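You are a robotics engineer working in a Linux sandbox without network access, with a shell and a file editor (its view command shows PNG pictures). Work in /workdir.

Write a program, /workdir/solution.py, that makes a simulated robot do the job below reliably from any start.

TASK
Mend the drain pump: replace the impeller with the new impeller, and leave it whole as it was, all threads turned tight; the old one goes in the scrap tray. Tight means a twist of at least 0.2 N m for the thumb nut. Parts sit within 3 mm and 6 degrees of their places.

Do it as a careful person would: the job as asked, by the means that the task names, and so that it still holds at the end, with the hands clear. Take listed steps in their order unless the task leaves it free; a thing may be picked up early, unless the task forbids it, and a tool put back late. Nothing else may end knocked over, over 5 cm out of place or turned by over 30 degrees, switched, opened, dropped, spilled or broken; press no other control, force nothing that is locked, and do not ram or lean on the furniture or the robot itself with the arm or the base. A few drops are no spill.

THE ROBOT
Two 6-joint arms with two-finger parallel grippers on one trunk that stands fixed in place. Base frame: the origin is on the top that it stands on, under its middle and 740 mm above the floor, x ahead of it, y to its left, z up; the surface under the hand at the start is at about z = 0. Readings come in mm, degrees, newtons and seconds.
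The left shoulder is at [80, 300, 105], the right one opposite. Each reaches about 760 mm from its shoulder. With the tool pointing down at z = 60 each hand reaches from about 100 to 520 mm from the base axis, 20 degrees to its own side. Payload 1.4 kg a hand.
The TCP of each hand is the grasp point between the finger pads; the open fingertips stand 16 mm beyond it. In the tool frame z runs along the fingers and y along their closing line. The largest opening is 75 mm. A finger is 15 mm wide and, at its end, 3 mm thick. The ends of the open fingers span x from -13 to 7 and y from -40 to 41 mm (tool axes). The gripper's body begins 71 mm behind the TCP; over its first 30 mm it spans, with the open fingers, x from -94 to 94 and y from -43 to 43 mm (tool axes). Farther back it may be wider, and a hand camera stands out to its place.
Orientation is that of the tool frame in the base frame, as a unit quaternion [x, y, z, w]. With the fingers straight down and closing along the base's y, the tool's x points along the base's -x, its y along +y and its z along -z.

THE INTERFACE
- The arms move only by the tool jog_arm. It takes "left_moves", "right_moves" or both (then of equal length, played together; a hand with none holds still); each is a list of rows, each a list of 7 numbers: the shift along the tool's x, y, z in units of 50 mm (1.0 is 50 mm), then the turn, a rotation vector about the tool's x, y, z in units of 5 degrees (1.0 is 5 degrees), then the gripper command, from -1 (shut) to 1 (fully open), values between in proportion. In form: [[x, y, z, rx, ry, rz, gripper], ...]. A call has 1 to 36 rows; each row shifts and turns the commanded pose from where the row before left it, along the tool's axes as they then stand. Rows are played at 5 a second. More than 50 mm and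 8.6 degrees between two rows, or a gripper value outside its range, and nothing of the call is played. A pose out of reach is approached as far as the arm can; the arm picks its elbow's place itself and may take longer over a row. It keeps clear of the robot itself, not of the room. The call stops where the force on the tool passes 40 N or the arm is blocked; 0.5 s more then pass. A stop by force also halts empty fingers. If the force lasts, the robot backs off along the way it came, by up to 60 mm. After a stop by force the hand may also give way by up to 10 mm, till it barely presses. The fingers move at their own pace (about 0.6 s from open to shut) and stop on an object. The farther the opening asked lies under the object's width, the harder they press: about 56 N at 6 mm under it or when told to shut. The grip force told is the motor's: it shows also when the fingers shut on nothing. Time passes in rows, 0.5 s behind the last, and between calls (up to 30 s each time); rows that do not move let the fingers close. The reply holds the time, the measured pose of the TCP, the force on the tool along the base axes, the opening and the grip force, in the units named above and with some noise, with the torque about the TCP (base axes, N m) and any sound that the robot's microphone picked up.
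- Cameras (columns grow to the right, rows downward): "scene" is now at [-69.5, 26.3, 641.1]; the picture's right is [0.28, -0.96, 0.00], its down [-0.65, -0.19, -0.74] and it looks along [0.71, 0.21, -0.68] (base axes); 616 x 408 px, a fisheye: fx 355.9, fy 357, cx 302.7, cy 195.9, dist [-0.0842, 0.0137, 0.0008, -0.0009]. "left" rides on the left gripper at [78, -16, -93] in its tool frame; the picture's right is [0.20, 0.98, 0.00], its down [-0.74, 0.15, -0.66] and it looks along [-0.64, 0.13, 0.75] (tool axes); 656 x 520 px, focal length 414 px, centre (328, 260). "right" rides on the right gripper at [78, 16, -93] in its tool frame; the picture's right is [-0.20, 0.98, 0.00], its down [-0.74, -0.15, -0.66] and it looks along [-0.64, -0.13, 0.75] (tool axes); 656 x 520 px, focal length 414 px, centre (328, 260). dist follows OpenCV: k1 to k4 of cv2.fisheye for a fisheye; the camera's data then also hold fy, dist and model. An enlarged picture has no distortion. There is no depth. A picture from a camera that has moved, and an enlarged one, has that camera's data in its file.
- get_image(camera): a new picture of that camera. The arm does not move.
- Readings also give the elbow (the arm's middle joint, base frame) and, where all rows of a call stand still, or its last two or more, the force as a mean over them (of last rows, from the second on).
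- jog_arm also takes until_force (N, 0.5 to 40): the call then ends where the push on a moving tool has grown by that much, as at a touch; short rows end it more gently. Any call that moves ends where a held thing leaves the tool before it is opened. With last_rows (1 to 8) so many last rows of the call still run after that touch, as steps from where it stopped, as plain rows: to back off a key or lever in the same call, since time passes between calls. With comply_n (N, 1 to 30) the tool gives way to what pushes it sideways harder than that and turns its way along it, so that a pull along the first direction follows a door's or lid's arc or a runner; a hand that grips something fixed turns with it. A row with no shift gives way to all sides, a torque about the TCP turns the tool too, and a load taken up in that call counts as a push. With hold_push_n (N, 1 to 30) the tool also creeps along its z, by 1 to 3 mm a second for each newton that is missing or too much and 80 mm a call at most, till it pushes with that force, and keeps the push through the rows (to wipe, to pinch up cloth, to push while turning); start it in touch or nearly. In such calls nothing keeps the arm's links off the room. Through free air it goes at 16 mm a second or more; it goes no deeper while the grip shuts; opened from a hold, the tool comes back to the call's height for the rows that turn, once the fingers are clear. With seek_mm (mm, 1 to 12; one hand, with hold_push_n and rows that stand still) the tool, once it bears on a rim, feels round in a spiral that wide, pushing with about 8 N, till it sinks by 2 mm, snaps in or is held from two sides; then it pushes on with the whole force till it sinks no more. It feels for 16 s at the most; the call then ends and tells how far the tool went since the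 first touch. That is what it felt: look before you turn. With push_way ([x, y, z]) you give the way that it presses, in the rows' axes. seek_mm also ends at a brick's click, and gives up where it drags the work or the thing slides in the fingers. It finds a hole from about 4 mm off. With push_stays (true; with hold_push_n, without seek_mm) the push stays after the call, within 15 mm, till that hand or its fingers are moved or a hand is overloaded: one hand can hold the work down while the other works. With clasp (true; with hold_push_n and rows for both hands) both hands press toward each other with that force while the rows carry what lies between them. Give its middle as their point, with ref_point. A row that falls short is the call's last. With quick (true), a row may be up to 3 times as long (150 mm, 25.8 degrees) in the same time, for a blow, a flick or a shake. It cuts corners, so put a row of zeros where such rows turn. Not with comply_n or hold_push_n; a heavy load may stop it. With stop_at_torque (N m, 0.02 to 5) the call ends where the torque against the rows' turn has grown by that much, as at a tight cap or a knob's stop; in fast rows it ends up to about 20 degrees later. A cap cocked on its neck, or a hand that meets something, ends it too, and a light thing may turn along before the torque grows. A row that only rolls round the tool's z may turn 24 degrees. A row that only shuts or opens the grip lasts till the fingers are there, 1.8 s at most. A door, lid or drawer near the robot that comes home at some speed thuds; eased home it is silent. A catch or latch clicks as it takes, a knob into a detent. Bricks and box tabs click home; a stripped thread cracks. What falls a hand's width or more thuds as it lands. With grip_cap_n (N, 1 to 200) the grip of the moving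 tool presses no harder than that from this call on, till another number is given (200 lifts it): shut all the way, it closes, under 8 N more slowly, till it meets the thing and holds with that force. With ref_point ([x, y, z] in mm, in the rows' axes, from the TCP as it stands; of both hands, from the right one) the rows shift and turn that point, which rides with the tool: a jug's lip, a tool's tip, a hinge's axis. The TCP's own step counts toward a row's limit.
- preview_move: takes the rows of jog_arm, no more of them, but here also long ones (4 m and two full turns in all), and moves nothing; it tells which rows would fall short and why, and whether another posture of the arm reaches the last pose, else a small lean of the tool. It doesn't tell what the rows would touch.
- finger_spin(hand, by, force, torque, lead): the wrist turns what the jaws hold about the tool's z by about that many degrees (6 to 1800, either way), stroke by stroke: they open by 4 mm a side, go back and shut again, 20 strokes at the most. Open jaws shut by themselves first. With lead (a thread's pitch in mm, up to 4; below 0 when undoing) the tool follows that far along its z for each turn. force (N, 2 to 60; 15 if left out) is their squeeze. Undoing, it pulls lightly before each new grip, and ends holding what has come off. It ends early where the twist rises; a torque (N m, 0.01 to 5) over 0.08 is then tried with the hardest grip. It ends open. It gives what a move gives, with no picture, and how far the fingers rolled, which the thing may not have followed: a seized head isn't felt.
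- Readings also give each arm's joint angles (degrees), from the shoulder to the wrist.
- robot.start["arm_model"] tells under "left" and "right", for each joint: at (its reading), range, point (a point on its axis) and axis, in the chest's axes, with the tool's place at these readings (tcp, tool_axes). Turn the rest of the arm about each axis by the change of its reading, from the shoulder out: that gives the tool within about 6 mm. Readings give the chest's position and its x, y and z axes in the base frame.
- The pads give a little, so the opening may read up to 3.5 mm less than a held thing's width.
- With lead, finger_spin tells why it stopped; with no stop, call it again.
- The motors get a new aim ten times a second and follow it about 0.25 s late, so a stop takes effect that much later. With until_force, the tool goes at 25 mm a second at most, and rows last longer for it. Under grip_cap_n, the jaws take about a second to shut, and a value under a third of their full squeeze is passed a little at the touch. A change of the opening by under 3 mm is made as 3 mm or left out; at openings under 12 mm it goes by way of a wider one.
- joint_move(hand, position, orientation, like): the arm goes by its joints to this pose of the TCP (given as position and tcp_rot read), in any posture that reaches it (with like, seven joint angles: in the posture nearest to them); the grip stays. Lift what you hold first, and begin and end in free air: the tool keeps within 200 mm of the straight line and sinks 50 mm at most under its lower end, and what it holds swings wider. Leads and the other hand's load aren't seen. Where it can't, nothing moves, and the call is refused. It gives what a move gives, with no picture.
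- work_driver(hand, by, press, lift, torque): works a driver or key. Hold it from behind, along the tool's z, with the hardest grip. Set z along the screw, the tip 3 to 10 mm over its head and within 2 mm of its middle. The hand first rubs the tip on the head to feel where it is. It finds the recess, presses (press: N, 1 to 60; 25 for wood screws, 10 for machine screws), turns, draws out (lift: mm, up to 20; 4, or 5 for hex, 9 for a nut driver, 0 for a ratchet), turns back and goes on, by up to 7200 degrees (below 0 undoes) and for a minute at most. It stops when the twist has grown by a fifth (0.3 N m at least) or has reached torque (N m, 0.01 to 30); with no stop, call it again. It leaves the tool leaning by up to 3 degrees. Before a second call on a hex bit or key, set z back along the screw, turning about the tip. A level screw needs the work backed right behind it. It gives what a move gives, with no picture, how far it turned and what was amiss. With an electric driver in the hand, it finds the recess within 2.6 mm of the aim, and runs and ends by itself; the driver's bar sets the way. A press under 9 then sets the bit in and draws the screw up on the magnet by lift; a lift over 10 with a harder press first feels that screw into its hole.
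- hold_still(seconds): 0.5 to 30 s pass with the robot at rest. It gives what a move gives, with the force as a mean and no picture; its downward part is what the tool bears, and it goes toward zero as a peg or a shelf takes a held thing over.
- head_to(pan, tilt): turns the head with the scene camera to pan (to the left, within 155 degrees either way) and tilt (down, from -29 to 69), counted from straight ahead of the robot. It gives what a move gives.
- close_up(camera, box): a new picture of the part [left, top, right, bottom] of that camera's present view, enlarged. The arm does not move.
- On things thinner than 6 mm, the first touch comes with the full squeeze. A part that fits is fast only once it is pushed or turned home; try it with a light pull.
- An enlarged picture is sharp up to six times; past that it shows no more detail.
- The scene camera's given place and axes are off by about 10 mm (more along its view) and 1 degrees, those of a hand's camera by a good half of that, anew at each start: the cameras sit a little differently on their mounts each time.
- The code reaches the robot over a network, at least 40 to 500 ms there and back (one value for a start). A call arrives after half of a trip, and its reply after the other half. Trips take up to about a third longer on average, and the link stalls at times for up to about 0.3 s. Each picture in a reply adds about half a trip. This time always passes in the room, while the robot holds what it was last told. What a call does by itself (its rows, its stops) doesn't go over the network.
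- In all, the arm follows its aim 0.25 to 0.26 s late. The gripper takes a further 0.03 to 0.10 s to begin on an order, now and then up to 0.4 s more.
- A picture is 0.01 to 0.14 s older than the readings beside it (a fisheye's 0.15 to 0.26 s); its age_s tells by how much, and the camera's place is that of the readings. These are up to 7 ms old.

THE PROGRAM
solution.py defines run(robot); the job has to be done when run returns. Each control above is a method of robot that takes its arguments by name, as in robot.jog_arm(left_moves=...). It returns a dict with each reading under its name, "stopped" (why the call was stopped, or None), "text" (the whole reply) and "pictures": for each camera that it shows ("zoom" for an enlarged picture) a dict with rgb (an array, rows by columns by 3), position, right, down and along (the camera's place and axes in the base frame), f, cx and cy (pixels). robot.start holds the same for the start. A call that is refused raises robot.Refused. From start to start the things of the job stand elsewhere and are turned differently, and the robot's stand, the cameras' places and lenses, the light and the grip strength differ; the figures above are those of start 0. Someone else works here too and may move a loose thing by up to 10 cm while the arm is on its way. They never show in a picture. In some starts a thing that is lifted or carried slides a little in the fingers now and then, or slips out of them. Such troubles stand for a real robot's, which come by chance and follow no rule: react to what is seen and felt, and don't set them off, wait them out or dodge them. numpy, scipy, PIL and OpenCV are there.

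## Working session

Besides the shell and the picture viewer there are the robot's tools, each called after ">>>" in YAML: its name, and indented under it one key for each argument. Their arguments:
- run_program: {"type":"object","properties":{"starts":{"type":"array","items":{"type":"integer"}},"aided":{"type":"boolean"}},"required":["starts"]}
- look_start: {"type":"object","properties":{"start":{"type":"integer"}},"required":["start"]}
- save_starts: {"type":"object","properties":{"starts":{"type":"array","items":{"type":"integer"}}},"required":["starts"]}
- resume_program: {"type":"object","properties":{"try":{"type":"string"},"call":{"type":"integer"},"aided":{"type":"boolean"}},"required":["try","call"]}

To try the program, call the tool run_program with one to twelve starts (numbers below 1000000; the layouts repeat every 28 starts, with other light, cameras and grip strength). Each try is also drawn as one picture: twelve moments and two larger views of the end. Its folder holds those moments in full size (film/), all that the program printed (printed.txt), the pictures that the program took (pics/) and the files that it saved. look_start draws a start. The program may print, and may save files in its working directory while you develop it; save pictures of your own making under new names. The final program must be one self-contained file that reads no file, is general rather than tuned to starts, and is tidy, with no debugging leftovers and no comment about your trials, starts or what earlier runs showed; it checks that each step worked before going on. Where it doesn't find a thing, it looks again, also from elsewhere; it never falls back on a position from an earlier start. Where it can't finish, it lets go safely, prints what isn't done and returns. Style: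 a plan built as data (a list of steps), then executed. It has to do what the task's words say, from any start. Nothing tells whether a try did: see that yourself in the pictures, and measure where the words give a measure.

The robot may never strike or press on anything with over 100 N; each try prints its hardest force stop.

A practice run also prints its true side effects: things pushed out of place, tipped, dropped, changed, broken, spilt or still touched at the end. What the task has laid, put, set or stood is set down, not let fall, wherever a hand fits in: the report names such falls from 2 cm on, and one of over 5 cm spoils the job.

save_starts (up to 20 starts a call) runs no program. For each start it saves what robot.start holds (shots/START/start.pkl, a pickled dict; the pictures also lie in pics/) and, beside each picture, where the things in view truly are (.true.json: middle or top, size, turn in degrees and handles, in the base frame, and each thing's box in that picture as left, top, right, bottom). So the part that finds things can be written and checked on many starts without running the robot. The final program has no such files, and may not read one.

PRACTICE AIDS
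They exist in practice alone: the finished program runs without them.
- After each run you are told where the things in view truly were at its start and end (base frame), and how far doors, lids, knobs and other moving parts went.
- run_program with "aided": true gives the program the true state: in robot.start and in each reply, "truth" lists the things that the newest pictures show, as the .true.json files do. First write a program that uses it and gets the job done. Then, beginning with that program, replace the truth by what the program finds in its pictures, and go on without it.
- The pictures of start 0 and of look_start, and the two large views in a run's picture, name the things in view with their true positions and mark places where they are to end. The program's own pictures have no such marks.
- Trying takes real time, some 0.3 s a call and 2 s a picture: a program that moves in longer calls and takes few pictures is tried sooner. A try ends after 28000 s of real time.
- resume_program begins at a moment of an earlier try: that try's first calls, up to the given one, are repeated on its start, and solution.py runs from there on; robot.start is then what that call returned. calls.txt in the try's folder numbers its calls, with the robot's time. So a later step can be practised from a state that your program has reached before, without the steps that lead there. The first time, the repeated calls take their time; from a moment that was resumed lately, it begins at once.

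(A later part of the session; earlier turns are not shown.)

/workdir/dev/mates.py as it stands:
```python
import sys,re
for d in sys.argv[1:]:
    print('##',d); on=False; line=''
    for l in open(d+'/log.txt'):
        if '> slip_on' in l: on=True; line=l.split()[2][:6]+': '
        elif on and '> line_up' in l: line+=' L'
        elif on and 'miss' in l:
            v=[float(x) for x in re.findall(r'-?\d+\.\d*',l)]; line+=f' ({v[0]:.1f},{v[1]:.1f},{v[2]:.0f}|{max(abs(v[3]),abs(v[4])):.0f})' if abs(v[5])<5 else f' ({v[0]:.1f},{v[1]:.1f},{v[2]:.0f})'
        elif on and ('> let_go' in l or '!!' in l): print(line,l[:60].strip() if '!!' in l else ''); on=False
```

View /tmp/a.png

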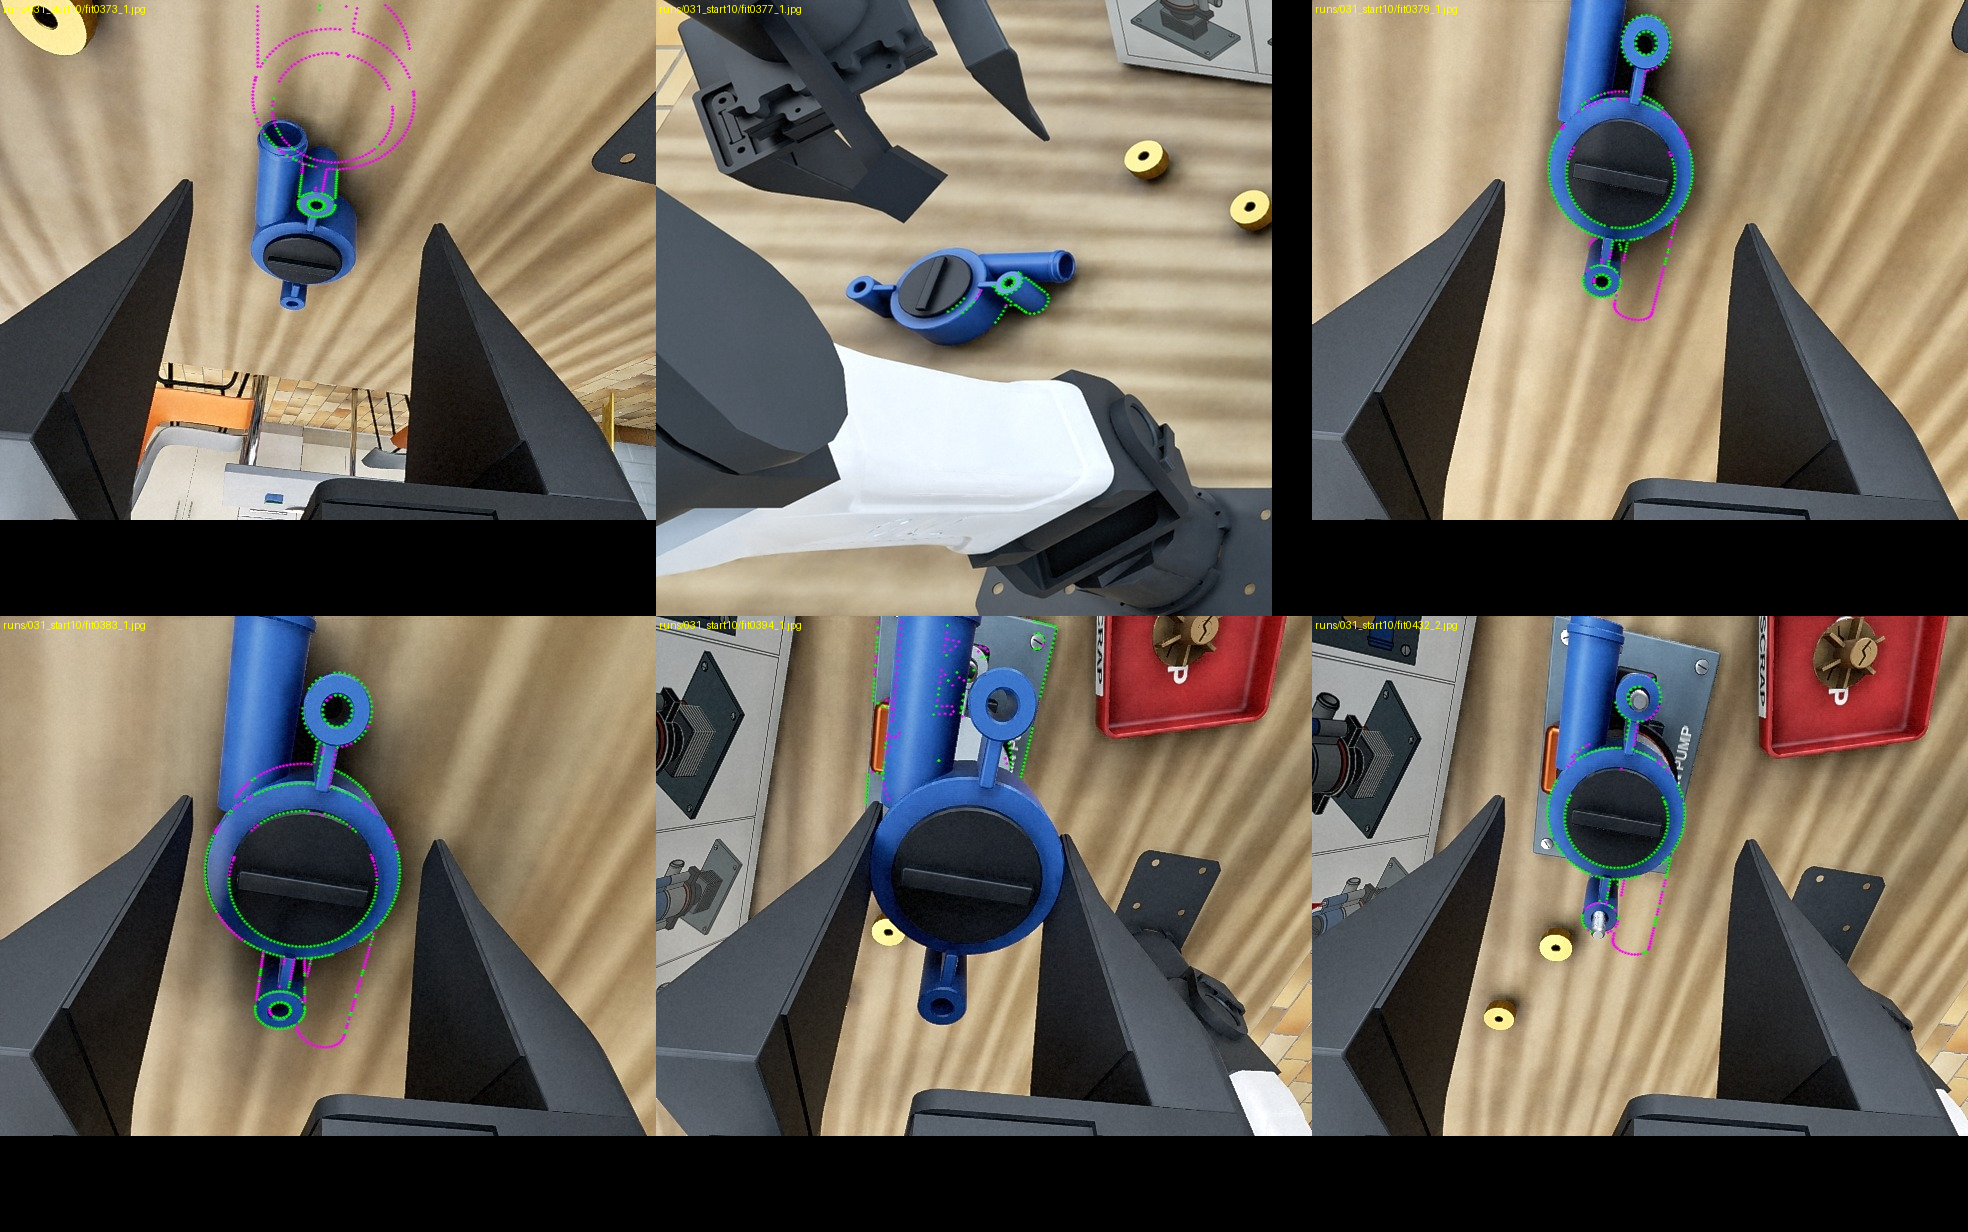

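```bash
cd /workdir/runs/031_start15 && grep -E "^====|^!!|stopped|heard|REFUSED" log.txt | cut -c1-260; awk '/==== STEP 11/,/==== STEP 99/' log.txt | cut -c1-250 | head -150
```

```text
==== STEP 0 look round pump, scrap tray, leaflet, new impeller at call 0 t0.0 wall 0
==== STEP 1 get bearings at call 19 t0.0 wall 116
==== STEP 2 find scrap tray at call 28 t76.2 wall 150
==== STEP 3 find new impeller at call 28 t76.2 wall 150
==== STEP 4 unscrew first thumb nut at call 28 t76.2 wall 150
==== STEP 5 set aside first thumb nut at call 99 t225.4 wall 371
==== STEP 6 unscrew second thumb nut at call 117 t249.9 wall 410
==== STEP 7 set aside second thumb nut at call 194 t406.4 wall 655
==== STEP 8 set aside lint chamber at call 212 t430.5 wall 691
==== STEP 9 set aside volute at call 245 t497.6 wall 792
==== STEP 10 scrap old impeller, scrap tray at call 279 t552.5 wall 873
#295 t584.5 jog_ar r n1 [253.1, -6.3, 116.4] F [-2.8, -0.9, -3.5] [0.1, -0.09, -0.01] w 14.0 51.0  heard: pop
==== STEP 11 fit new impeller at call 316 t615.4 wall 968
!! fit new impeller: the right arm was stopped (out of reach)
!! fit new impeller: the new impeller does not go on
!! fit new impeller: the new impeller does not go on
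!! fit new impeller: the new impeller does not go on
!! fit new impeller: the new impeller does not go on
==== STEP 99 recover at call 523 t874.7 wall 1417
==== STEP 18 clear hands at call 525 t878.5 wall 1424
!! Not done: fit new impeller; fit volute; fit lint chamber; run down first thumb nut; run down second thumb nut; tighten second thumb nut; tighten first thumb nut
==== STEP 11 fit new impeller at call 316 t615.4 wall 968
  > choose_grasp new impeller  
  < choose_grasp ['right', (array([-0., -1., 33.]), -90)]
  > come_down right new impeller 
#317 t621.2 jog_ar r n14 [165.2, -264.4, 89.2] F [1.1, -1.8, 0.5] [-0.02, -0.14, 0.08] w 31.9 0.0 
#318 get_image {'camera': 'right'}
   fit 318.1 sight score 0.97 n 144 moved [11.06 -1.42  1.85  0.   -0.43  0.31] sd [0.23 0.47 1.34 0.67 0.73 0.66] 1.0s
#319 t624.0 jog_ar r n3 [157.6, -266.9, 58.7] F [1.1, 1.4, 1.0] [0.04, 0.08, -0.03] w 31.9 0.0  right hand out of reach, approached as far as the arm can: row 3 (row 3: the arm would meet the robot's body; short by 8.0 mm and 0.0 degrees)
#320 t625.2 joint_ r n0 [157.2, -266.7, 59.3] F [0.8, 0.2, -0.2] [-0.01, -0.01, -0.03] w 31.9 0.1 {'like': [-17.4, -21.7, 0.0, 142.0, 71.9, 78.9, 41.7]}
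!! fit new impeller: the right arm was stopped (out of reach)
  > recover
  > withdraw left
  > withdraw right
#321 t626.4 jog_ar r n2 [156.4, -266.2, 76.5] F [-0.7, 0.1, -3.1] [-0.06, -0.07, -0.03] w 31.9 0.0 
  > choose_grasp new impeller  
  < choose_grasp ['right', (array([ 0.,  1., 33.]), -90)]
  > come_down right new impeller 
#322 t628.3 jog_ar r n2 [158.2, -268.7, 89.2] F [-3.7, 5.0, -3.5] [-0.16, -0.09, -0.06] w 31.9 0.1 
#323 get_image {'camera': 'right'}
   fit 323.1 sight score 0.96 n 151 moved [ 0.34 -0.9   0.59  0.05 -0.16  0.02] sd [0.17 0.23 1.11 0.69 0.75 0.73] 0.7s
#324 t631.1 jog_ar r n3 [156.7, -268.8, 51.6] F [0.1, 0.6, 2.9] [0.02, 0.09, 0.0] w 31.9 0.1 
#325 get_image {'camera': 'right'}
   fit 325.1 sight score 0.93 n 157 moved [ 0.65 -0.28 -0.55 -0.08 -0.07 -0.16] sd [0.16 0.22 0.85 0.51 0.54 0.5 ] 0.7s
#326 t634.0 jog_ar r n3 [156.8, -269.0, 34.1] F [-0.2, -0.3, 2.7] [-0.03, 0.05, -0.04] w 31.9 0.0 
#327 get_image {'camera': 'right'}
   fit 327.1 sight score 0.90 n 151 moved [-0.02 -0.23 -0.51 -0.01  0.04  0.17] sd [0.18 0.22 0.74 0.44 0.47 0.44] 0.1s
#328 t636.0 jog_ar r n1 [156.3, -268.8, 33.7] F [1.9, -1.3, 2.4] [-0.1, 0.0, 0.08] w 14.0 51.1 
#329 t637.1 jog_ar r n1 [155.6, -268.0, 41.5] F [-0.5, 0.5, -2.6] [-0.02, -0.1, 0.04] w 14.0 51.3 
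  > lift_off right new impeller 
#330 t639.3 jog_ar r n6 [155.8, -267.8, 89.6] F [0.8, -0.1, -3.7] [-0.02, -0.15, 0.04] w 14.0 51.4 
#331 get_image {'camera': 'right'}
   fit 331.1 measure score 0.90 n 97 moved [ 0.25  0.15 -0.3  -0.08  0.09  0.05] sd [0.13 0.2  0.75 0.68 0.85 0.7 ] 0.1s
  > choose_spin new impeller  
  < choose_spin [np.float64(16.938280019652343), (array([255.,   4.,  64.]), 91)]
  > carry new impeller 
#332 t646.5 jog_ar r n26 [303.6, -247.4, 196.3] F [0.4, -1.0, -1.7] [0.05, 0.07, 0.0] w 14.0 51.3 
#333 t650.2 jog_ar r n14 [291.0, -69.0, 186.4] F [-0.8, -7.3, -4.9] [0.18, 0.04, -0.03] w 14.0 50.8 
  > gauge right 
#334 get_image {'camera': 'right'}
   fit 334.1 sight score 0.84 n 165 moved [ 1.02  4.77  0.52  0.64 -0.16 -0.05] sd [0.5  0.23 0.77 0.26 0.29 0.18] 1.9s
   fit 334.2 measure score 0.80 n 89 moved [-0.09 -0.13  0.38  0.23  0.05 -0.06] sd [0.15 0.21 0.84 0.72 0.82 0.75] 0.2s
    miss [ 60.91  38.54  92.14  17.11   4.51 150.01]
#335 t653.6 jog_ar r n4 [250.7, -1.7, 181.3] F [-0.4, -7.2, -4.7] [0.13, 0.07, 0.03] w 14.0 50.8 
  > slip_on new impeller 
  > gauge right 
#336 get_image {'camera': 'right'}
   fit 336.1 sight score 0.92 n 427 moved [-2.22 -0.33 -0.05 -0.01  0.02  0.08] sd [0.12 0.12 0.45 0.12 0.13 0.11] 2.2s
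   fit 336.2 measure score 0.79 n 97 moved [-0.02 -0.12  0.07 -0.07 -0.22 -0.07] sd [0.14 0.2  0.81 0.71 0.81 0.75] 0.1s
    miss [  1.37  -1.65  86.06   0.26   0.01 179.87]
  > line_up new impeller 
#337 t658.3 jog_ar r n8 [250.1, -1.5, 123.3] F [0.8, 0.0, 2.5] [-0.11, 0.04, -0.01] w 14.0 50.9 
  > gauge right
#338 get_image {'camera': 'right'}
   fit 338.1 sight score 0.86 n 605 moved [ 0.47 -0.57  0.17 -0.1  -0.02 -0.19] sd [0.09 0.08 0.25 0.07 0.08 0.08] 0.6s
   fit 338.2 measure score 0.90 n 99 moved [-0.04 -0.09  0.34 -0.03 -0.11 -0.02] sd [0.12 0.19 0.74 0.64 0.8  0.72] 0.2s
    miss [  0.91  -1.78  28.16   0.01  -0.02 179.94]
#339 t660.8 jog_ar r n2 [251.1, -0.5, 114.2] F [0.3, 0.2, 1.1] [-0.08, 0.03, 0.0] w 14.0 51.2 
  > gauge right
#340 get_image {'camera': 'right'}
   fit 340.1 sight score 0.85 n 645 moved [-0.12  0.26 -0.29  0.05  0.02  0.06] sd [0.08 0.08 0.21 0.06 0.07 0.07] 0.3s
   fit 340.2 measure score 0.90 n 93 moved [-0.02 -0.03  0.25  0.05 -0.06 -0.  ] sd [0.13 0.2  0.82 0.69 0.78 0.71] 0.1s
    miss [ -0.37  -1.43  19.56   0.3    0.01 179.95]
#341 t662.9 jog_ar r n1 [252.5, -0.9, 114.4] F [-0.6, -0.2, 0.0] [-0.06, -0.03, -0.02] w 14.0 51.2 
#342 t664.0 jog_ar r n1 [253.2, -3.6, 114.3] F [-0.5, -1.2, -0.8] [0.06, 0.0, 0.02] w 14.0 50.8 
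#343 t665.2 jog_ar r n1 [252.4, -1.2, 114.4] F [-0.6, -2.0, -1.5] [0.02, -0.01, 0.11] w 14.0 50.9 
#344 t666.4 jog_ar r n1 [252.4, 0.8, 114.5] F [0.9, -1.2, 1.7] [-0.07, 0.0, -0.02] w 14.0 51.5 
  > gauge right
#345 get_image {'camera': 'right'}
   fit 345.1 sight score 0.84 n 632 moved [-0.77 -0.66  0.04  0.04  0.03  0.08] sd [0.09 0.08 0.21 0.06 0.07 0.07] 0.3s
   fit 345.2 measure score 0.90 n 100 moved [-0.02 -0.01  0.14  0.06 -0.03  0.05] sd [0.12 0.2  0.73 0.63 0.77 0.68] 0.1s
    miss [ -0.79   1.23  19.98   0.91  -0.07 179.61]
#346 t668.7 jog_ar r n1 [251.1, 0.4, 114.3] F [0.3, 2.2, 0.5] [-0.06, -0.01, -0.04] w 14.0 50.8 
  > gauge right
#347 get_image {'camera': 'right'}
   fit 347.1 sight score 0.85 n 648 moved [-0.01  0.56  0.4   0.07  0.04 -0.07] sd [0.08 0.07 0.21 0.06 0.06 0.07] 0.3s
   fit 347.2 measure score 0.90 n 97 moved [ 0.01  0.01 -0.06  0.02 -0.06  0.03] sd [0.13 0.2  0.74 0.63 0.77 0.68] 0.2s
    miss [ -0.46  -0.38  19.48   0.59   0.17 179.93]
#348 t670.8 jog_ar r n1 [251.4, 0.4, 107.4] F [0.3, -6.2, -0.9] [0.05, 0.0, 0.09] w 14.0 50.9 
#349 t671.9 jog_ar r n1 [251.3, -0.2, 101.6] F [2.2, 6.9, 1.6] [-0.18, 0.07, 0.04] w 14.0 50.9 
#350 t673.0 jog_ar r n1 [251.8, 0.5, 99.7] F [1.1, 3.1, 2.3] [-0.03, 0.11, 0.02] w 14.0 51.1 
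#351 t674.1 jog_ar r n1 [252.5, -0.2, 99.3] F [0.0, 4.1, 6.2] [0.02, 0.21, 0.09] w 14.0 51.5 
#352 t675.2 jog_ar r n1 [252.8, -1.0, 98.7] F [-1.4, 3.2, 9.3] [-0.14, 0.29, 0.06] w 14.0 50.9 
  > gauge right
#353 get_image {'camera': 'right'}
   fit 353.1 sight score 0.86 n 720 moved [ 1.32  0.13 -0.94 -0.25 -0.12 -0.13] sd [0.08 0.07 0.17 0.06 0.07 0.06] 1.0s
   fit 353.2 measure score 0.91 n 103 moved [-0.01  0.04  0.05  0.1  -0.07  0.06] sd [0.12 0.19 0.7  0.61 0.75 0.67] 0.3s
    miss [   0.19    1.22    4.69   -0.05    1.8  -179.93]
#354 t677.4 jog_ar r n1 [253.1, -1.1, 99.0] F [-2.2, 1.9, 4.6] [-0.05, 0.09, -0.02] w 14.0 51.5 
#355 t678.5 jog_ar r n1 [253.0, -1.1, 98.6] F [-2.2, 2.5, 8.8] [-0.09, 0.27, 0.02] w 14.0 51.1 
#356 t679.6 jog_ar r n1 [253.0, -1.1, 98.4] F [-3.2, 1.0, 9.8] [-0.1, 0.32, -0.03] w 14.0 51.0 
  > gauge right
#357 get_image {'camera': 'right'}
   fit 357.1 sight score 0.85 n 720 moved [ 0.16  0.2  -0.21 -0.03 -0.04 -0.07] sd [0.07 0.07 0.18 0.05 0.06 0.06] 0.5s
   fit 357.2 measure score 0.93 n 102 moved [ 0.    0.08 -0.05  0.13 -0.04 -0.02] sd [0.12 0.19 0.7  0.61 0.74 0.69] 0.1s
    miss [   0.12    1.19    4.56   -0.05    1.83 -179.91]
#358 t681.9 jog_ar r n1 [253.0, -1.2, 99.1] F [-1.2, -3.0, 1.0] [0.06, 0.01, -0.05] w 14.0 50.8 
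#359 t683.0 jog_ar r n1 [253.2, -1.1, 98.6] F [-3.0, 1.7, 8.3] [-0.14, 0.13, -0.02] w 14.0 51.1 
#360 t684.0 jog_ar r n1 [253.1, -1.1, 98.4] F [-3.5, 3.3, 10.5] [-0.1, 0.33, -0.03] w 14.0 50.8 
  > gauge right
#361 get_image {'camera': 'right'}
   fit 361.1 sight score 0.85 n 719 moved [-0.07 -0.04  0.05  0.02 -0.01  0.05] sd [0.08 0.07 0.17 0.05 0.06 0.06] 0.3s
   fit 361.2 measure score 0.93 n 104 moved [ 0.    0.05  0.03  0.12 -0.11  0.03] sd [0.12 0.18 0.71 0.63 0.75 0.68] 0.1s
    miss [   0.21    1.2     4.61   -0.36    1.64 -179.91]
#362 t686.4 jog_ar r n1 [253.1, -1.1, 99.2] F [-2.6, -5.7, -0.7] [0.05, -0.06, -0.02] w 14.0 51.7 
#363 t687.5 jog_ar r n1 [252.9, -0.9, 98.8] F [-1.2, 0.1, 7.5] [-0.11, 0.21, 0.03] w 14.0 50.9 
#364 t688.6 jog_ar r n1 [252.7, -1.0, 98.3] F [-2.7, -2.7, 7.7] [-0.05, 0.25, -0.04] w 14.0 50.8 
  > gauge right
#365 get_image {'camera': 'right'}
   fit 365.1 sight score 0.84 n 716 moved [ 0.06 -0.38 -0.15 -0.09 -0.01 -0.02] sd [0.08 0.07 0.18 0.05 0.07 0.06] 0.7s
   fit 365.2 measure score 0.90 n 105 moved [ 0.02  0.08  0.05  0.18 -0.07 -0.01] sd [0.12 0.17 0.7  0.63 0.76 0.7 ] 0.2s
    miss [   0.11    1.19    4.64   -0.48    1.84 -179.91]
#366 t690.8 jog_ar r n1 [253.1, -1.5, 99.1] F [-1.3, -1.6, 2.5] [0.04, -0.03, -0.05] w 14.0 51.1 
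#367 t691.9 jog_ar r n1 [253.2, -1.4, 98.8] F [-3.2, 2.8, 7.0] [-0.11, 0.14, -0.06] w 14.0 50.6 
#368 t693.0 jog_ar r n1 [253.1, -1.4, 98.3] F [-3.1, 4.0, 11.7] [-0.14, 0.34, 0.01] w 14.0 50.7 
  > gauge right
#369 get_image {'camera': 'right'}
   fit 369.1 sight score 0.85 n 718 moved [-0.13  0.29  0.16  0.08  0.05 -0.06] sd [0.08 0.07 0.18 0.06 0.06 0.06] 0.3s
   fit 369.2 measure score 0.90 n 105 moved [-0.01  0.07  0.05  0.2  -0.05 -0.01] sd [0.12 0.17 0.7  0.62 0.75 0.68] 0.1s
    miss [   0.28    1.19    4.66   -0.87    1.66 -179.96]
#370 t695.2 jog_ar r n1 [252.8, -1.4, 99.1] F [-1.0, -4.7, 0.0] [0.03, -0.1, -0.01] w 14.0 50.8 
#371 t696.3 jog_ar r n1 [252.9, -0.9, 98.7] F [0.3, 1.1, 7.9] [-0.11, 0.19, 0.05] w 14.0 51.0 
#372 t697.5 jog_ar r n1 [252.7, -0.8, 98.5] F [-1.6, 1.5, 11.0] [-0.16, 0.26, 0.06] w 14.0 51.2 
  > gauge right
#373 get_image {'camera': 'right'}
   fit 373.1 sight score 0.84 n 717 moved [-0.06 -0.33 -0.01 -0.05 -0.01  0.01] sd [0.08 0.07 0.18 0.06 0.07 0.06] 0.4s
   fit 373.2 measure score 0.91 n 107 moved [-0.    0.09 -0.01  0.2  -0.07  0.04] sd [0.12 0.17 0.69 0.62 0.75 0.69] 0.1s
    miss [   0.1     1.14    4.72   -0.44    1.33 -179.95]
#374 t699.7 jog_ar r n1 [253.7, -0.9, 99.1] F [-2.8, -7.1, 0.9] [0.11, -0.04, -0.06] w 14.0 50.6 
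#375 t700.8 jog_ar r n1 [253.7, -1.0, 98.6] F [-4.5, -1.2, 8.7] [-0.05, 0.2, 0.0] w 14.0 50.8 
#376 t701.9 jog_ar r n1 [253.6, -1.0, 98.5] F [-5.4, -0.1, 9.8] [-0.08, 0.27, 0.05] w 14.0 51.0 
  > gauge right
#377 get_image {'camera': 'right'}
   fit 377.1 sight score 0.84 n 715 moved [-0.75  0.08  0.35  0.19 -0.01  0.18] sd [0.08 0.07 0.18 0.05 0.07 0.07] 0.5s
   fit 377.2 measure score 0.92 n 108 moved [ 0.01  0.03  0.11  0.13 -0.08  0.  ] sd [0.12 0.16 0.69 0.61 0.74 0.67] 0.2s
    miss [  0.17   1.19   4.77   0.64  -0.66 179.97]
!! fit new impeller: the new impeller does not go on
  > recover
  > withdraw left
  > withdraw right
#378 t705.9 jog_ar r n9 [253.7, -1.2, 174.3] F [0.0, -0.4, -2.8] [0.07, -0.05, -0.01] w 14.0 51.2 
#379 get_image {'camera': 'right'}
   fit 379.1 measure score 0.90 n 102 moved [ 0.07  0.09 -0.46 -0.06 -0.13  0.05] sd [0.12 0.17 0.72 0.63 0.75 0.66] 0.2s
  > choose_spin new impeller  
  < choose_spin [np.float64(17.484605551310697), (array([255.,   4.,  64.]), 91)]
  > carry new impeller 
#380 t707.8 jog_ar r n1 [252.0, -1.2, 179.5] F [0.9, -5.9, -4.0] [0.05, -0.03, 0.08] w 14.0 51.1 
  > slip_on new impeller 
  > gauge right 
#381 get_image {'camera': 'right'}
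   fit 381.1 sight score 0.91 n 418 moved [ 0.15 -0.03  0.77  0.08 -0.    0.11] sd [0.12 0.11 0.44 0.11 0.12 0.11] 1.5s
```

```bash
cd /workdir && python dev/mates.py runs/031_start* 2>&1 | cut -c1-200 | head -80; cd runs/031_start13 && grep -E "^====|^!!|stopped|heard|REFUSED" log.txt | cut -c1-260; awk '/==== STEP 9/,/==== STEP 99/' log.txt | cut -c1-330 | head -90
```

```text
## runs/031_start10
new:  (-3.7,-1.2,88) L (-3.9,-0.2,28) (-0.4,-1.3,19) (-0.7,-0.9,20) (0.0,-0.1,20) (0.5,0.2,1) 
volute:  (-4.7,-4.1,91|0) L (-0.6,-1.3,79|0) (-0.1,-2.2,78|0) (-1.6,-1.2,78|0) (0.6,-0.5,-0|0) 
lint:  (0.2,-2.4,55|0) !! fit lint chamber: the pump is not seen
lint:  (-4.9,-9.1,55|1) L (-1.7,-1.0,47|1) (-0.4,-2.3,48|1) (-0.4,-0.2,48|1) (-0.5,-2.3,48|1) (-0.8,-1.9,48|1) (0.9,0.1,1|1) 
first:  (1.2,-2.5,25) L (0.7,-2.6,19) (-1.3,-1.8,18) (-0.2,0.7,6) 
second:  (0.1,-1.7,22) L (-0.3,-1.0,17) (-0.9,-1.0,18) (1.0,0.5,5) 
## runs/031_start11
new:  (-3.0,1.0,89) L (-5.0,1.8,30) (-3.1,0.5,22) (-1.1,-0.2,21) (-0.6,-1.0,21) (-1.4,-1.3,14) L (-1.9,-1.7,20) (-0.6,-0.7,20) (0.3,0.1,20) (0.8,0.4,20) (0.3,-0.0,19) (0.3,0.2,1) 
volute:  (-2.4,1.5,89|0) L (-3.6,0.5,78|1) (-1.6,-0.2,79|1) (-2.5,-0.8,79|1) (-1.5,-0.2,78|1) (-2.5,-1.4,78|1) (-0.2,0.3,-0|1) 
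lint:  (-2.2,0.9,55|0) L (-3.1,-0.6,47|1) (-2.2,-0.5,47|1) (-1.8,-0.1,48|1) (-1.4,-0.2,48|1) (-1.1,-0.8,48|1) (-1.2,-0.5,43|0) L (-1.7,-0.4,48|1) (-2.0,0.4,43|1) L (-4.2,-1.8,47|1) (-2.2,-0.1,48|0) (-
first:  (-4.0,1.3,27) L (-2.2,2.1,18) (-2.9,-1.2,18) (-2.6,-1.0,18) (-2.1,-0.3,18) (-1.9,-0.5,19) (-1.0,-0.3,6) 
second:  (2.0,1.1,26) L (0.8,1.3,16) (-1.0,0.1,16) (0.5,-0.1,17) (0.7,0.4,5) 
## runs/031_start13
new:  (2.8,1.4,86) L (3.4,0.5,27) (3.7,-0.2,19) (1.1,-0.0,20) (0.1,0.5,20) (0.8,0.1,2) 
## runs/031_start15
new:  (1.4,-1.6,86) L (0.9,-1.8,28) (-0.4,-1.4,20) (-0.8,1.2,20) (-0.5,-0.4,19) (0.2,1.2,5) (0.1,1.2,5) (0.2,1.2,5) (0.1,1.2,5) (0.3,1.2,5) (0.1,1.1,5) (0.2,1.2,5) !! fit new impeller: the new impelle
new:  (1.3,0.4,84) L (2.0,-0.2,30) (2.1,-0.2,20) (-0.2,0.2,20) (0.1,1.1,5) (0.2,1.1,5) (0.2,1.1,5) (0.2,1.1,5) (0.4,1.1,5) (0.1,1.1,5) (0.2,1.1,5) !! fit new impeller: the new impeller does not go on
new:  (0.0,-1.2,85) L (-0.4,-1.2,29) (-0.2,-1.0,21) (1.5,0.6,20) (1.0,0.6,20) (-0.7,-0.4,20) (-0.2,0.6,20) (0.2,1.1,5) (0.1,1.1,5) (0.1,1.1,5) (0.1,1.0,5) (0.2,1.1,5) (0.1,0.9,5) (0.3,1.1,5) !! fit ne
new:  (0.6,-0.9,85) L (1.0,-1.2,29) (1.8,-1.3,20) (0.1,0.7,20) (0.1,-0.4,20) (0.2,1.1,5) (0.2,1.0,5) (0.2,1.1,5) (0.3,1.0,5) (0.3,1.1,5) (0.2,1.0,5) (0.2,1.0,5) !! fit new impeller: the new impeller d
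## runs/031_start30
new:  (0.6,2.9,83|1) L (-1.6,1.1,28|1) (-1.8,1.9,19|0) (-0.6,2.4,21|1) (-0.2,0.6,20|0) (-0.7,-0.1,2|1) 
volute:  (-3.5,6.1,82|1) L (-1.4,2.8,76|1) (-1.7,-0.1,79|0) (0.0,0.2,0|1) 
lint:  (-5.4,-0.1,53|1) L (-2.1,1.7,45|1) (-2.1,0.5,47|0) (-1.1,-0.3,48|1) (0.7,0.2,40|2) L (0.7,0.8,42|1) (-0.6,-0.8,43|0) (0.9,-0.1,45|1) (0.3,-0.5,45|1) (1.4,1.1,45|2) (0.8,0.8,25|1) (-0.3,0.4,23|4
first:  (-2.6,-1.9,22) L (0.1,0.0,17) (-1.7,-0.2,18) (-0.9,-1.4,17) (-1.7,0.2,17) (-1.3,0.5,18) (-0.1,-0.9,6) 
second:  (-1.0,2.2,19) L (0.8,1.5,15) (-0.8,-0.2,18) (0.1,0.1,11) L (-1.2,-0.4,11) (0.3,0.4,16) (-0.1,0.1,11) L (-1.1,-0.2,11) (0.8,1.0,16) (2.2,0.5,4) 
## runs/031_start32
new:  (2.2,1.4,87) L (1.8,2.0,30) (0.9,-1.4,19) (-0.5,-1.2,18) (-1.6,-0.4,20) (0.6,0.7,19) (-2.2,0.4,19) (-2.7,3.4,17) L (4.2,-1.8,19) (0.8,2.6,22) (-0.7,0.3,23) (0.4,1.2,5) 
new:  (-0.6,-0.1,87) L (-4.0,-2.1,24) (-2.5,0.2,21) (0.5,0.6,21) (0.1,0.2,19) (-0.1,-0.1,1) 
volute:  (0.4,-3.5,82|0) L (0.5,-1.1,76|0) (0.9,0.4,77|1) (0.7,1.0,77|1) (0.1,2.4,77|2) (0.1,-0.6,79|3) (1.5,0.0,-0|0) 
lint:  (-1.1,-3.5,54|1) L (-0.6,-1.9,45|1) (-1.2,-0.4,47|0) (-0.5,-0.5,1|1) 
first:  (-2.6,-3.9,23) L (-0.4,-2.2,16) (-1.5,-0.4,18) (0.4,-0.3,6) 
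second:  (5.8,-2.2,23) L (1.9,-0.1,19) (1.0,0.2,17) (0.7,-0.3,16) (0.3,-0.1,17) (-0.7,-0.3,19) (-1.9,0.1,12) L (0.9,-1.8,13) (0.4,1.3,16) (-0.4,0.3,16) (0.6,0.5,5) 
## runs/031_start37
new:  (-0.3,2.6,88) L (-3.3,-0.8,28) (-0.8,-1.2,21) (-0.7,0.4,19) (-0.2,-0.3,1) 
volute:  (1.6,-0.7,84|0) L (0.7,0.8,80|0) (-2.4,1.1,78|2) (-0.4,-0.4,-0|0) 
lint:  (1.4,2.8,55|0) L (-1.9,1.3,49|0) (-2.2,0.3,48|1) (-0.5,0.1,0|0) 
first:  (-1.4,2.6,27) L (-1.8,0.3,19) (-3.3,1.6,18) (-2.6,0.2,18) (0.5,-0.0,5) 
second:  (0.5,-0.5,21) L (0.3,-0.1,15) (-1.0,0.0,18) (0.5,-0.4,11) L (-1.8,-0.2,12) (0.8,-0.8,16) (2.7,-0.5,4) 
## runs/031_start44
new:  (-1.3,-0.0,85|0) L (2.2,-3.4,27|1) (1.1,-1.4,20|1) (-0.2,-0.0,20|1) (1.2,-0.1,2|0) 
volute:  (2.2,-1.2,83|0) L (1.3,-0.0,76|0) (0.7,-1.2,78|0) (0.9,0.1,-1|0) 
lint:  (1.5,-2.4,53|1) L (0.8,-1.5,47|0) (1.5,-1.1,48|0) (-0.3,-0.0,0|0) 
first:  (-0.2,-3.4,23) L (0.6,-1.1,17) (1.8,-0.2,18) (0.8,-1.5,18) (1.0,-0.5,18) (0.2,0.0,12) L (0.6,-0.4,12) (0.4,-0.5,18) (-1.1,0.7,10) L (-2.2,1.2,9) (-1.0,0.3,14) (-1.4,1.7,16) (-1.5,0.8,5) 
second:  (0.1,-1.2,24) L (1.3,-0.5,16) (1.1,-1.1,18) (0.4,1.1,4) 
==== STEP 0 look round pump, scrap tray, leaflet, new impeller at call 0 t0.0 wall 0
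==== STEP 1 get bearings at call 13 t0.0 wall 84
==== STEP 2 find scrap tray at call 22 t56.2 wall 122
==== STEP 3 find new impeller at call 22 t56.2 wall 122
==== STEP 4 unscrew first thumb nut at call 22 t56.2 wall 122
!! unscrew first thumb nut: the pump is not seen
==== STEP 5 set aside first thumb nut at call 104 t211.1 wall 358
==== STEP 6 unscrew second thumb nut at call 122 t229.8 wall 391
!! unscrew second thumb nut: the pump is not seen
==== STEP 7 set aside second thumb nut at call 208 t380.2 wall 657
==== STEP 8 set aside lint chamber at call 226 t400.2 wall 689
==== STEP 9 set aside volute at call 258 t461.2 wall 797
#270 t491.7 jog_ar l n4 [265.7, 34.9, 180.1] F [0.5, -0.3, -0.2] [0.04, -0.02, 0.03] w 46.0 0.1  stopped in row 4 (left hand): the held thing left the tool; the commanded pose is now the measured one
!! set aside volute: the left arm was stopped (stopped in row 4 (left hand): the held thing left the tool; the commanded pose is now the measured one)
==== STEP 10 scrap old impeller, scrap tray at call 288 t531.9 wall 923
#302 t558.5 jog_ar r n1 [201.6, -9.6, 112.2] F [0.6, 0.7, -3.9] [0.12, -0.09, 0.02] w 14.1 55.8  heard: pop
==== STEP 11 fit new impeller at call 323 t582.3 wall 998
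#361 t633.7 jog_ar r n3 [201.6, -12.6, 89.6] F [0.3, 0.8, 22.3] [-0.01, -0.08, -0.01] w 14.1 58.3  heard: snap
==== STEP 12 fit volute at call 365 t638.1 wall 1100
!! fit volute: no hand can get at the volute
!! fit volute: no hand can get at the volute
!! fit volute: no hand can get at the volute
!! fit volute: no hand can get at the volute
!! fit volute: no hand can get at the volute
==== STEP 99 recover at call 365 t638.1 wall 1100
==== STEP 18 clear hands at call 365 t638.1 wall 1100
!! Not done: fit volute; fit lint chamber; run down first thumb nut; run down second thumb nut; tighten second thumb nut; tighten first thumb nut
==== STEP 9 set aside volute at call 258 t461.2 wall 797
  > choose_grasp volute  
  < choose_grasp ['left', (array([-6.,  0., 26.]), 180)]
  > come_down left volute 
#259 t467.2 jog_ar l n18 [271.4, 5.5, 186.0] F [-2.2, 2.2, -2.4] [0.04, -0.04, 0.13] w 75.0 0.0 
#260 t468.4 jog_ar l n3 [198.0, 0.2, 174.2] F [-1.7, 2.0, -1.4] [-0.11, -0.04, -0.01] w 75.0 0.1 
  > check_seat left volute 
#261 get_image {'camera': 'left'}
   fit 261.1 sight score 0.81 n 250 moved [ 0.87  1.68  2.63  0.48 -0.58  0.24] sd [0.32 0.13 0.52 0.09 0.17 0.13] 1.9s
   fit 261.2 measure score 0.90 n 290 moved [-0.33 -0.11  0.07  0.01  0.    0.41] sd [0.33 0.15 0.47 0.27 0.24 0.17] 0.3s
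  < seat True 0.0 [([200.0, -6.0, 80.0], -90.0)]
#262 t472.3 jog_ar l n4 [198.1, -0.5, 118.7] F [0.6, -4.4, 1.5] [0.09, 0.06, -0.03] w 75.0 0.0 
  > check_seat left volute 
#263 get_image {'camera': 'left'}
   fit 263.1 sight score 0.81 n 375 moved [ 0.64 -0.05  0.47  0.08 -0.11  0.11] sd [0.22 0.08 0.28 0.06 0.14 0.08] 2.2s
   fit 263.2 measure score 0.74 n 404 moved [-0.63 -0.06  0.23  0.06 -0.   -0.31] sd [0.2  0.11 0.23 0.22 0.19 0.12] 0.2s
   fit 263.3 measure score 0.77 n 403 moved [-0.74 -0.03  0.35  0.29  0.18 -0.18] sd [0.22 0.14 0.23 0.33 0.25 0.14] 0.9s
  < seat True 0.0 [([200.0, -6.0, 80.0], -90.0)]
#264 t477.4 jog_ar l n4 [197.5, -1.3, 91.2] F [1.8, -2.4, 2.2] [0.11, 0.11, -0.05] w 75.0 0.0 
  > check_seat left volute 
#265 get_image {'camera': 'left'}
   fit 265.1 sight score 0.75 n 398 moved [ 0.41 -0.99 -0.05  0.05  0.07 -0.15] sd [0.19 0.07 0.2  0.05 0.12 0.08] 0.5s
   fit 265.2 measure score 0.74 n 426 moved [-0.36 -0.12  0.25  0.2  -0.07  0.15] sd [0.21 0.1  0.17 0.21 0.16 0.12] 0.2s
   fit 265.3 measure score 0.74 n 432 moved [-0.47  0.    0.33  0.6   0.12  0.21] sd [0.22 0.11 0.16 0.24 0.19 0.11] 1.1s
  < seat True 0.0 [([200.0, -6.0, 80.0], -90.0)]
#266 t480.7 jog_ar l n1 [197.2, -1.2, 91.1] F [1.5, -1.7, 1.1] [0.11, 0.07, -0.02] w 55.1 53.5 
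#267 t481.5 jog_ar l n1 [196.8, -0.9, 99.3] F [-0.9, 2.0, -3.6] [-0.09, -0.01, -0.03] w 55.1 53.5 
  > lift_off left volute 
#268 t484.2 jog_ar l n10 [197.4, -0.3, 175.2] F [-1.2, 7.1, -6.5] [-0.13, -0.02, -0.01] w 55.1 53.9 
#269 get_image {'camera': 'left'}
   fit 269.1 measure score 0.73 n 479 moved [-0.56  0.4   0.36  0.52  0.42  0.05] sd [0.26 0.13 0.2  0.29 0.17 0.11] 0.2s
   fit 269.2 measure score 0.75 n 481 moved [-0.32  0.43  0.06  0.5  -0.03 -0.03] sd [0.25 0.14 0.2  0.29 0.16 0.11] 6.4s
  > choose_spin volute  
  < choose_spin [np.float64(43.31347530888568), (array([330., 130.,   0.]), -30)]
  > carry volute 
#270 t491.7 jog_ar l n4 [265.7, 34.9, 180.1] F [0.5, -0.3, -0.2] [0.04, -0.02, 0.03] w 46.0 0.1  stopped in row 4 (left hand): the held thing left the tool; the commanded pose is now the measured one
#271 t492.5 joint_ l n0 [265.7, 34.8, 180.1] F [0.3, 0.3, -0.5] [-0.02, 0.02, 0.01] w 46.0 0.2 {'like': [53.2, 9.5, 0.0, 81.0, 74.5, 84.1, -31.8]}
!! set aside volute: the left arm was stopped (stopped in row 4 (left hand): the held thing left the tool; the commanded pose is now the measured one)
  > recover
  > withdraw left
  > withdraw right
#272 t494.3 jog_ar l n5 [231.3, 174.5, 169.7] F [4.4, -4.2, 4.0] [0.04, 0.01, -0.04] w 46.0 0.0 
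#273 get_image {'camera': 'left'}
  > search_view volute left  
#274 close_up {'camera': 'left', 'box': [88, 363, 214, 488]}
   fit 274.1 examine score 0.17 n 193 moved [-14.09  -5.48 -10.59  -0.26  -0.07   8.78] sd [ 1.47 12.08  3.16  1.63  0.93  3.5 ] 1.7s
   fit 274.1 examine score 0.10 n 435 moved [ 2.14  4.54 -3.1  -1.04 -0.25  2.63] sd [1.27 7.88 2.02 0.94 0.49 1.99] 1.5s
#275 close_up {'camera': 'left', 'box': [193, 213, 428, 448]}
   fit 275.1 examine score 0.23 n 203 moved [ -26.48  -40.69  -20.82   -0.03   -0.   -140.92] sd [5.26 7.43 6.51 1.87 1.41 2.16] 1.3s
   fit 275.1 examine score 0.15 n 475 moved [-4.77 -0.57 -0.63  0.28  1.97  0.26] sd [2.37 3.2  2.61 1.46 0.82 0.97] 1.3s
#276 close_up {'camera': 'left', 'box': [46, 357, 171, 482]}
   fit 276.1 examine score 0.15 n 168 moved [20.55 10.74 25.33  0.05 -0.93 33.17] sd [ 9.23 12.89  4.01  1.51  0.9   2.84] 2.5s
   fit 276.1 examine score 0.14 n 309 moved [ 5.18  0.19 -0.65 -0.55 -0.78  3.6 ] sd [7.22 8.77 2.81 0.97 0.55 1.82] 2.2s
#277 close_up {'camera': 'left', 'box': [133, 128, 422, 417]}
   fit 277.1 examine score 0.28 n 230 moved [-41.76 -13.36  12.37  -0.07  -0.92   7.54] sd [0.5  2.9  2.02 1.38 1.19 1.72] 1.3s
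   fit 277.1 examine score 0.20 n 433 moved [  0.11 -12.64   9.11  -1.16  -1.83  -2.45] sd [0.26 1.53 1.04 0.87 0.65 0.95] 1.7s
  < search_view 0.6
#278 t509.4 jog_ar l n15 [224.1, 393.0, 150.5] F [1.5, -0.1, 1.6] [-0.06, 0.01, -0.1] w 46.0 0.1 
#279 t515.3 jog_ar r n26 [264.9, -181.7, 136.8] F [-3.8, -4.5, -2.9] [0.04, 0.03, -0.07] w 42.4 0.1 
#280 get_image {'camera': 'right'}
  > search_view volute right  
#281 close_up {'camera': 'right', 'box': [57, 133, 379, 455]}
   fit 281.1 examine score 0.25 n 130 moved [  34.46   31.02    9.11   -1.37   -0.75 -112.65] sd [13.14  3.65  7.    1.89  1.55  1.64] 1.5s
   fit 281.1 examine score 0.23 n 161 moved [-7.6   6.62  9.94  0.37 -0.45 85.69] sd [2.57 5.16 3.16 1.28 1.07 1.43] 1.9s
#282 close_up {'camera': 'right', 'box': [427, 391, 552, 517]}
   fit 282.1 examine score 0.35 n 91 moved [ -32.97   10.28   14.68    1.17    0.43 -167.12] sd [ 5.29 22.    4.42  1.03  1.28  6.45] 1.3s
   fit 282.1 examine score 0.22 n 208 moved [-4.05  4.09  2.59 -0.75  1.41  1.07] sd [ 4.94 19.34  4.19  0.64  0.79  4.47] 1.0s
#283 close_up {'camera': 'right', 'box': [418, 250, 637, 469]}
   fit 283.1 examine score 0.20 n 199 moved [-29.7   -5.34   2.57   0.49  -0.79  94.16] sd [8.68 0.77 3.44 1.51 0.82 0.89] 1.3s
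   fit 283.1 examine score 0.10 n 388 moved [-0.01 -1.13 -2.02 -0.63  1.03 -0.97] sd [10.37  0.78  3.78  1.5   0.58  0.42] 1.1s
#284 close_up {'camera': 'right', 'box': [487, 318, 653, 485]}
   fit 284.1 examine score 0.16 n 193 moved [-26.08 -23.15 -44.14  -0.83   0.16 132.68] sd [9.   7.21 4.34 1.57 1.04 2.34] 1.2s
   fit 284.1 examine score 0.10 n 514 moved [15.9  -0.15 -0.18 -0.27  0.09  3.41] sd [2.85 2.74 1.46 1.05 0.64 1.07] 2.0s
  < search_view 0.6
#285 t531.9 jog_ar r n26 [224.7, -396.1, 149.6] F [4.3, -3.7, 4.3] [0.15, 0.04, 0.07] w 42.4 0.1 
#286 head_to {'pan': 0, 'tilt': 60}
#287 get_image {'camera': 'scene'}
  > search_view volute scene  
#288 close_up {'camera': 'scene', 'box': [237, 84, 364, 211]}
   fit 288.1 examine score 0.88 n 222 moved [-42.76  25.35   1.08   0.14   0.46 -36.8 ] sd [2.11 2.29 3.62 0.86 0.88 0.67] 1.3s
   fit 288.1 examine score 0.88 n 467 moved [-0.49  0.22 -0.37 -0.02  1.27  0.43] sd [0.8  0.9  1.41 0.34 0.34 0.24] 1.6s
  < search_view 0.8757437316331078
   BELIEF [('pump', [197.6, 1.7, 0.0], -88), ('scrap tra', [288.2, -188.1, 0.0], -74), ('leaflet', [420.9, 3.7, 0.0], -98), ('new impel', [179.2, -182.8, 0.0], -144), ('old impel', [197.6, 1.7, 64.0], -88), ('volute', [386.8, 37.1, 0.0], -125), ('lint cham', [309.4, 249.7, 0.0], 0), ('first thu', [209.9, 149.9, 0.0], -120), ('se
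   offsets [array([ 0.04, -0.16,  0.36,  1.6 ,  1.3 ,  1.  ]), array([ 2.79,  0.1 , -0.82, -0.26,  2.85,  3.63])]
   TRUTH [('seal ring', [200.0, 0.0, 63.0], -90.0, 0), ('pump volute', [385.0, 25.0, 15.0], -127.0, 0), ('lint chamber', [307.0, 247.0, 17.0], -2.0, 0), ('new impeller', [186.0, -187.0, 12.0], 94.0, 0), ('thumb nut', [211.0, 151.0, 8.0], 24.0, 0), ('thumb nut', [332.0, -60.0, 8.0], -47.0, 0), ('impeller', [200.0, 0.0, 76.0], -90
==== STEP 10 scrap old impeller, scrap tray at call 288 t531.9 wall 923
  > choose_grasp old impeller  
  < choose_grasp ['right', (array([ 7., -0., 32.]), 0)]
  > come_down right old impeller 
#289 t541.8 jog_ar r n17 [259.8, -72.3, 179.4] F [-1.8, -2.5, -1.9] [-0.04, 0.01, 0.02] w 32.3 0.0 
```

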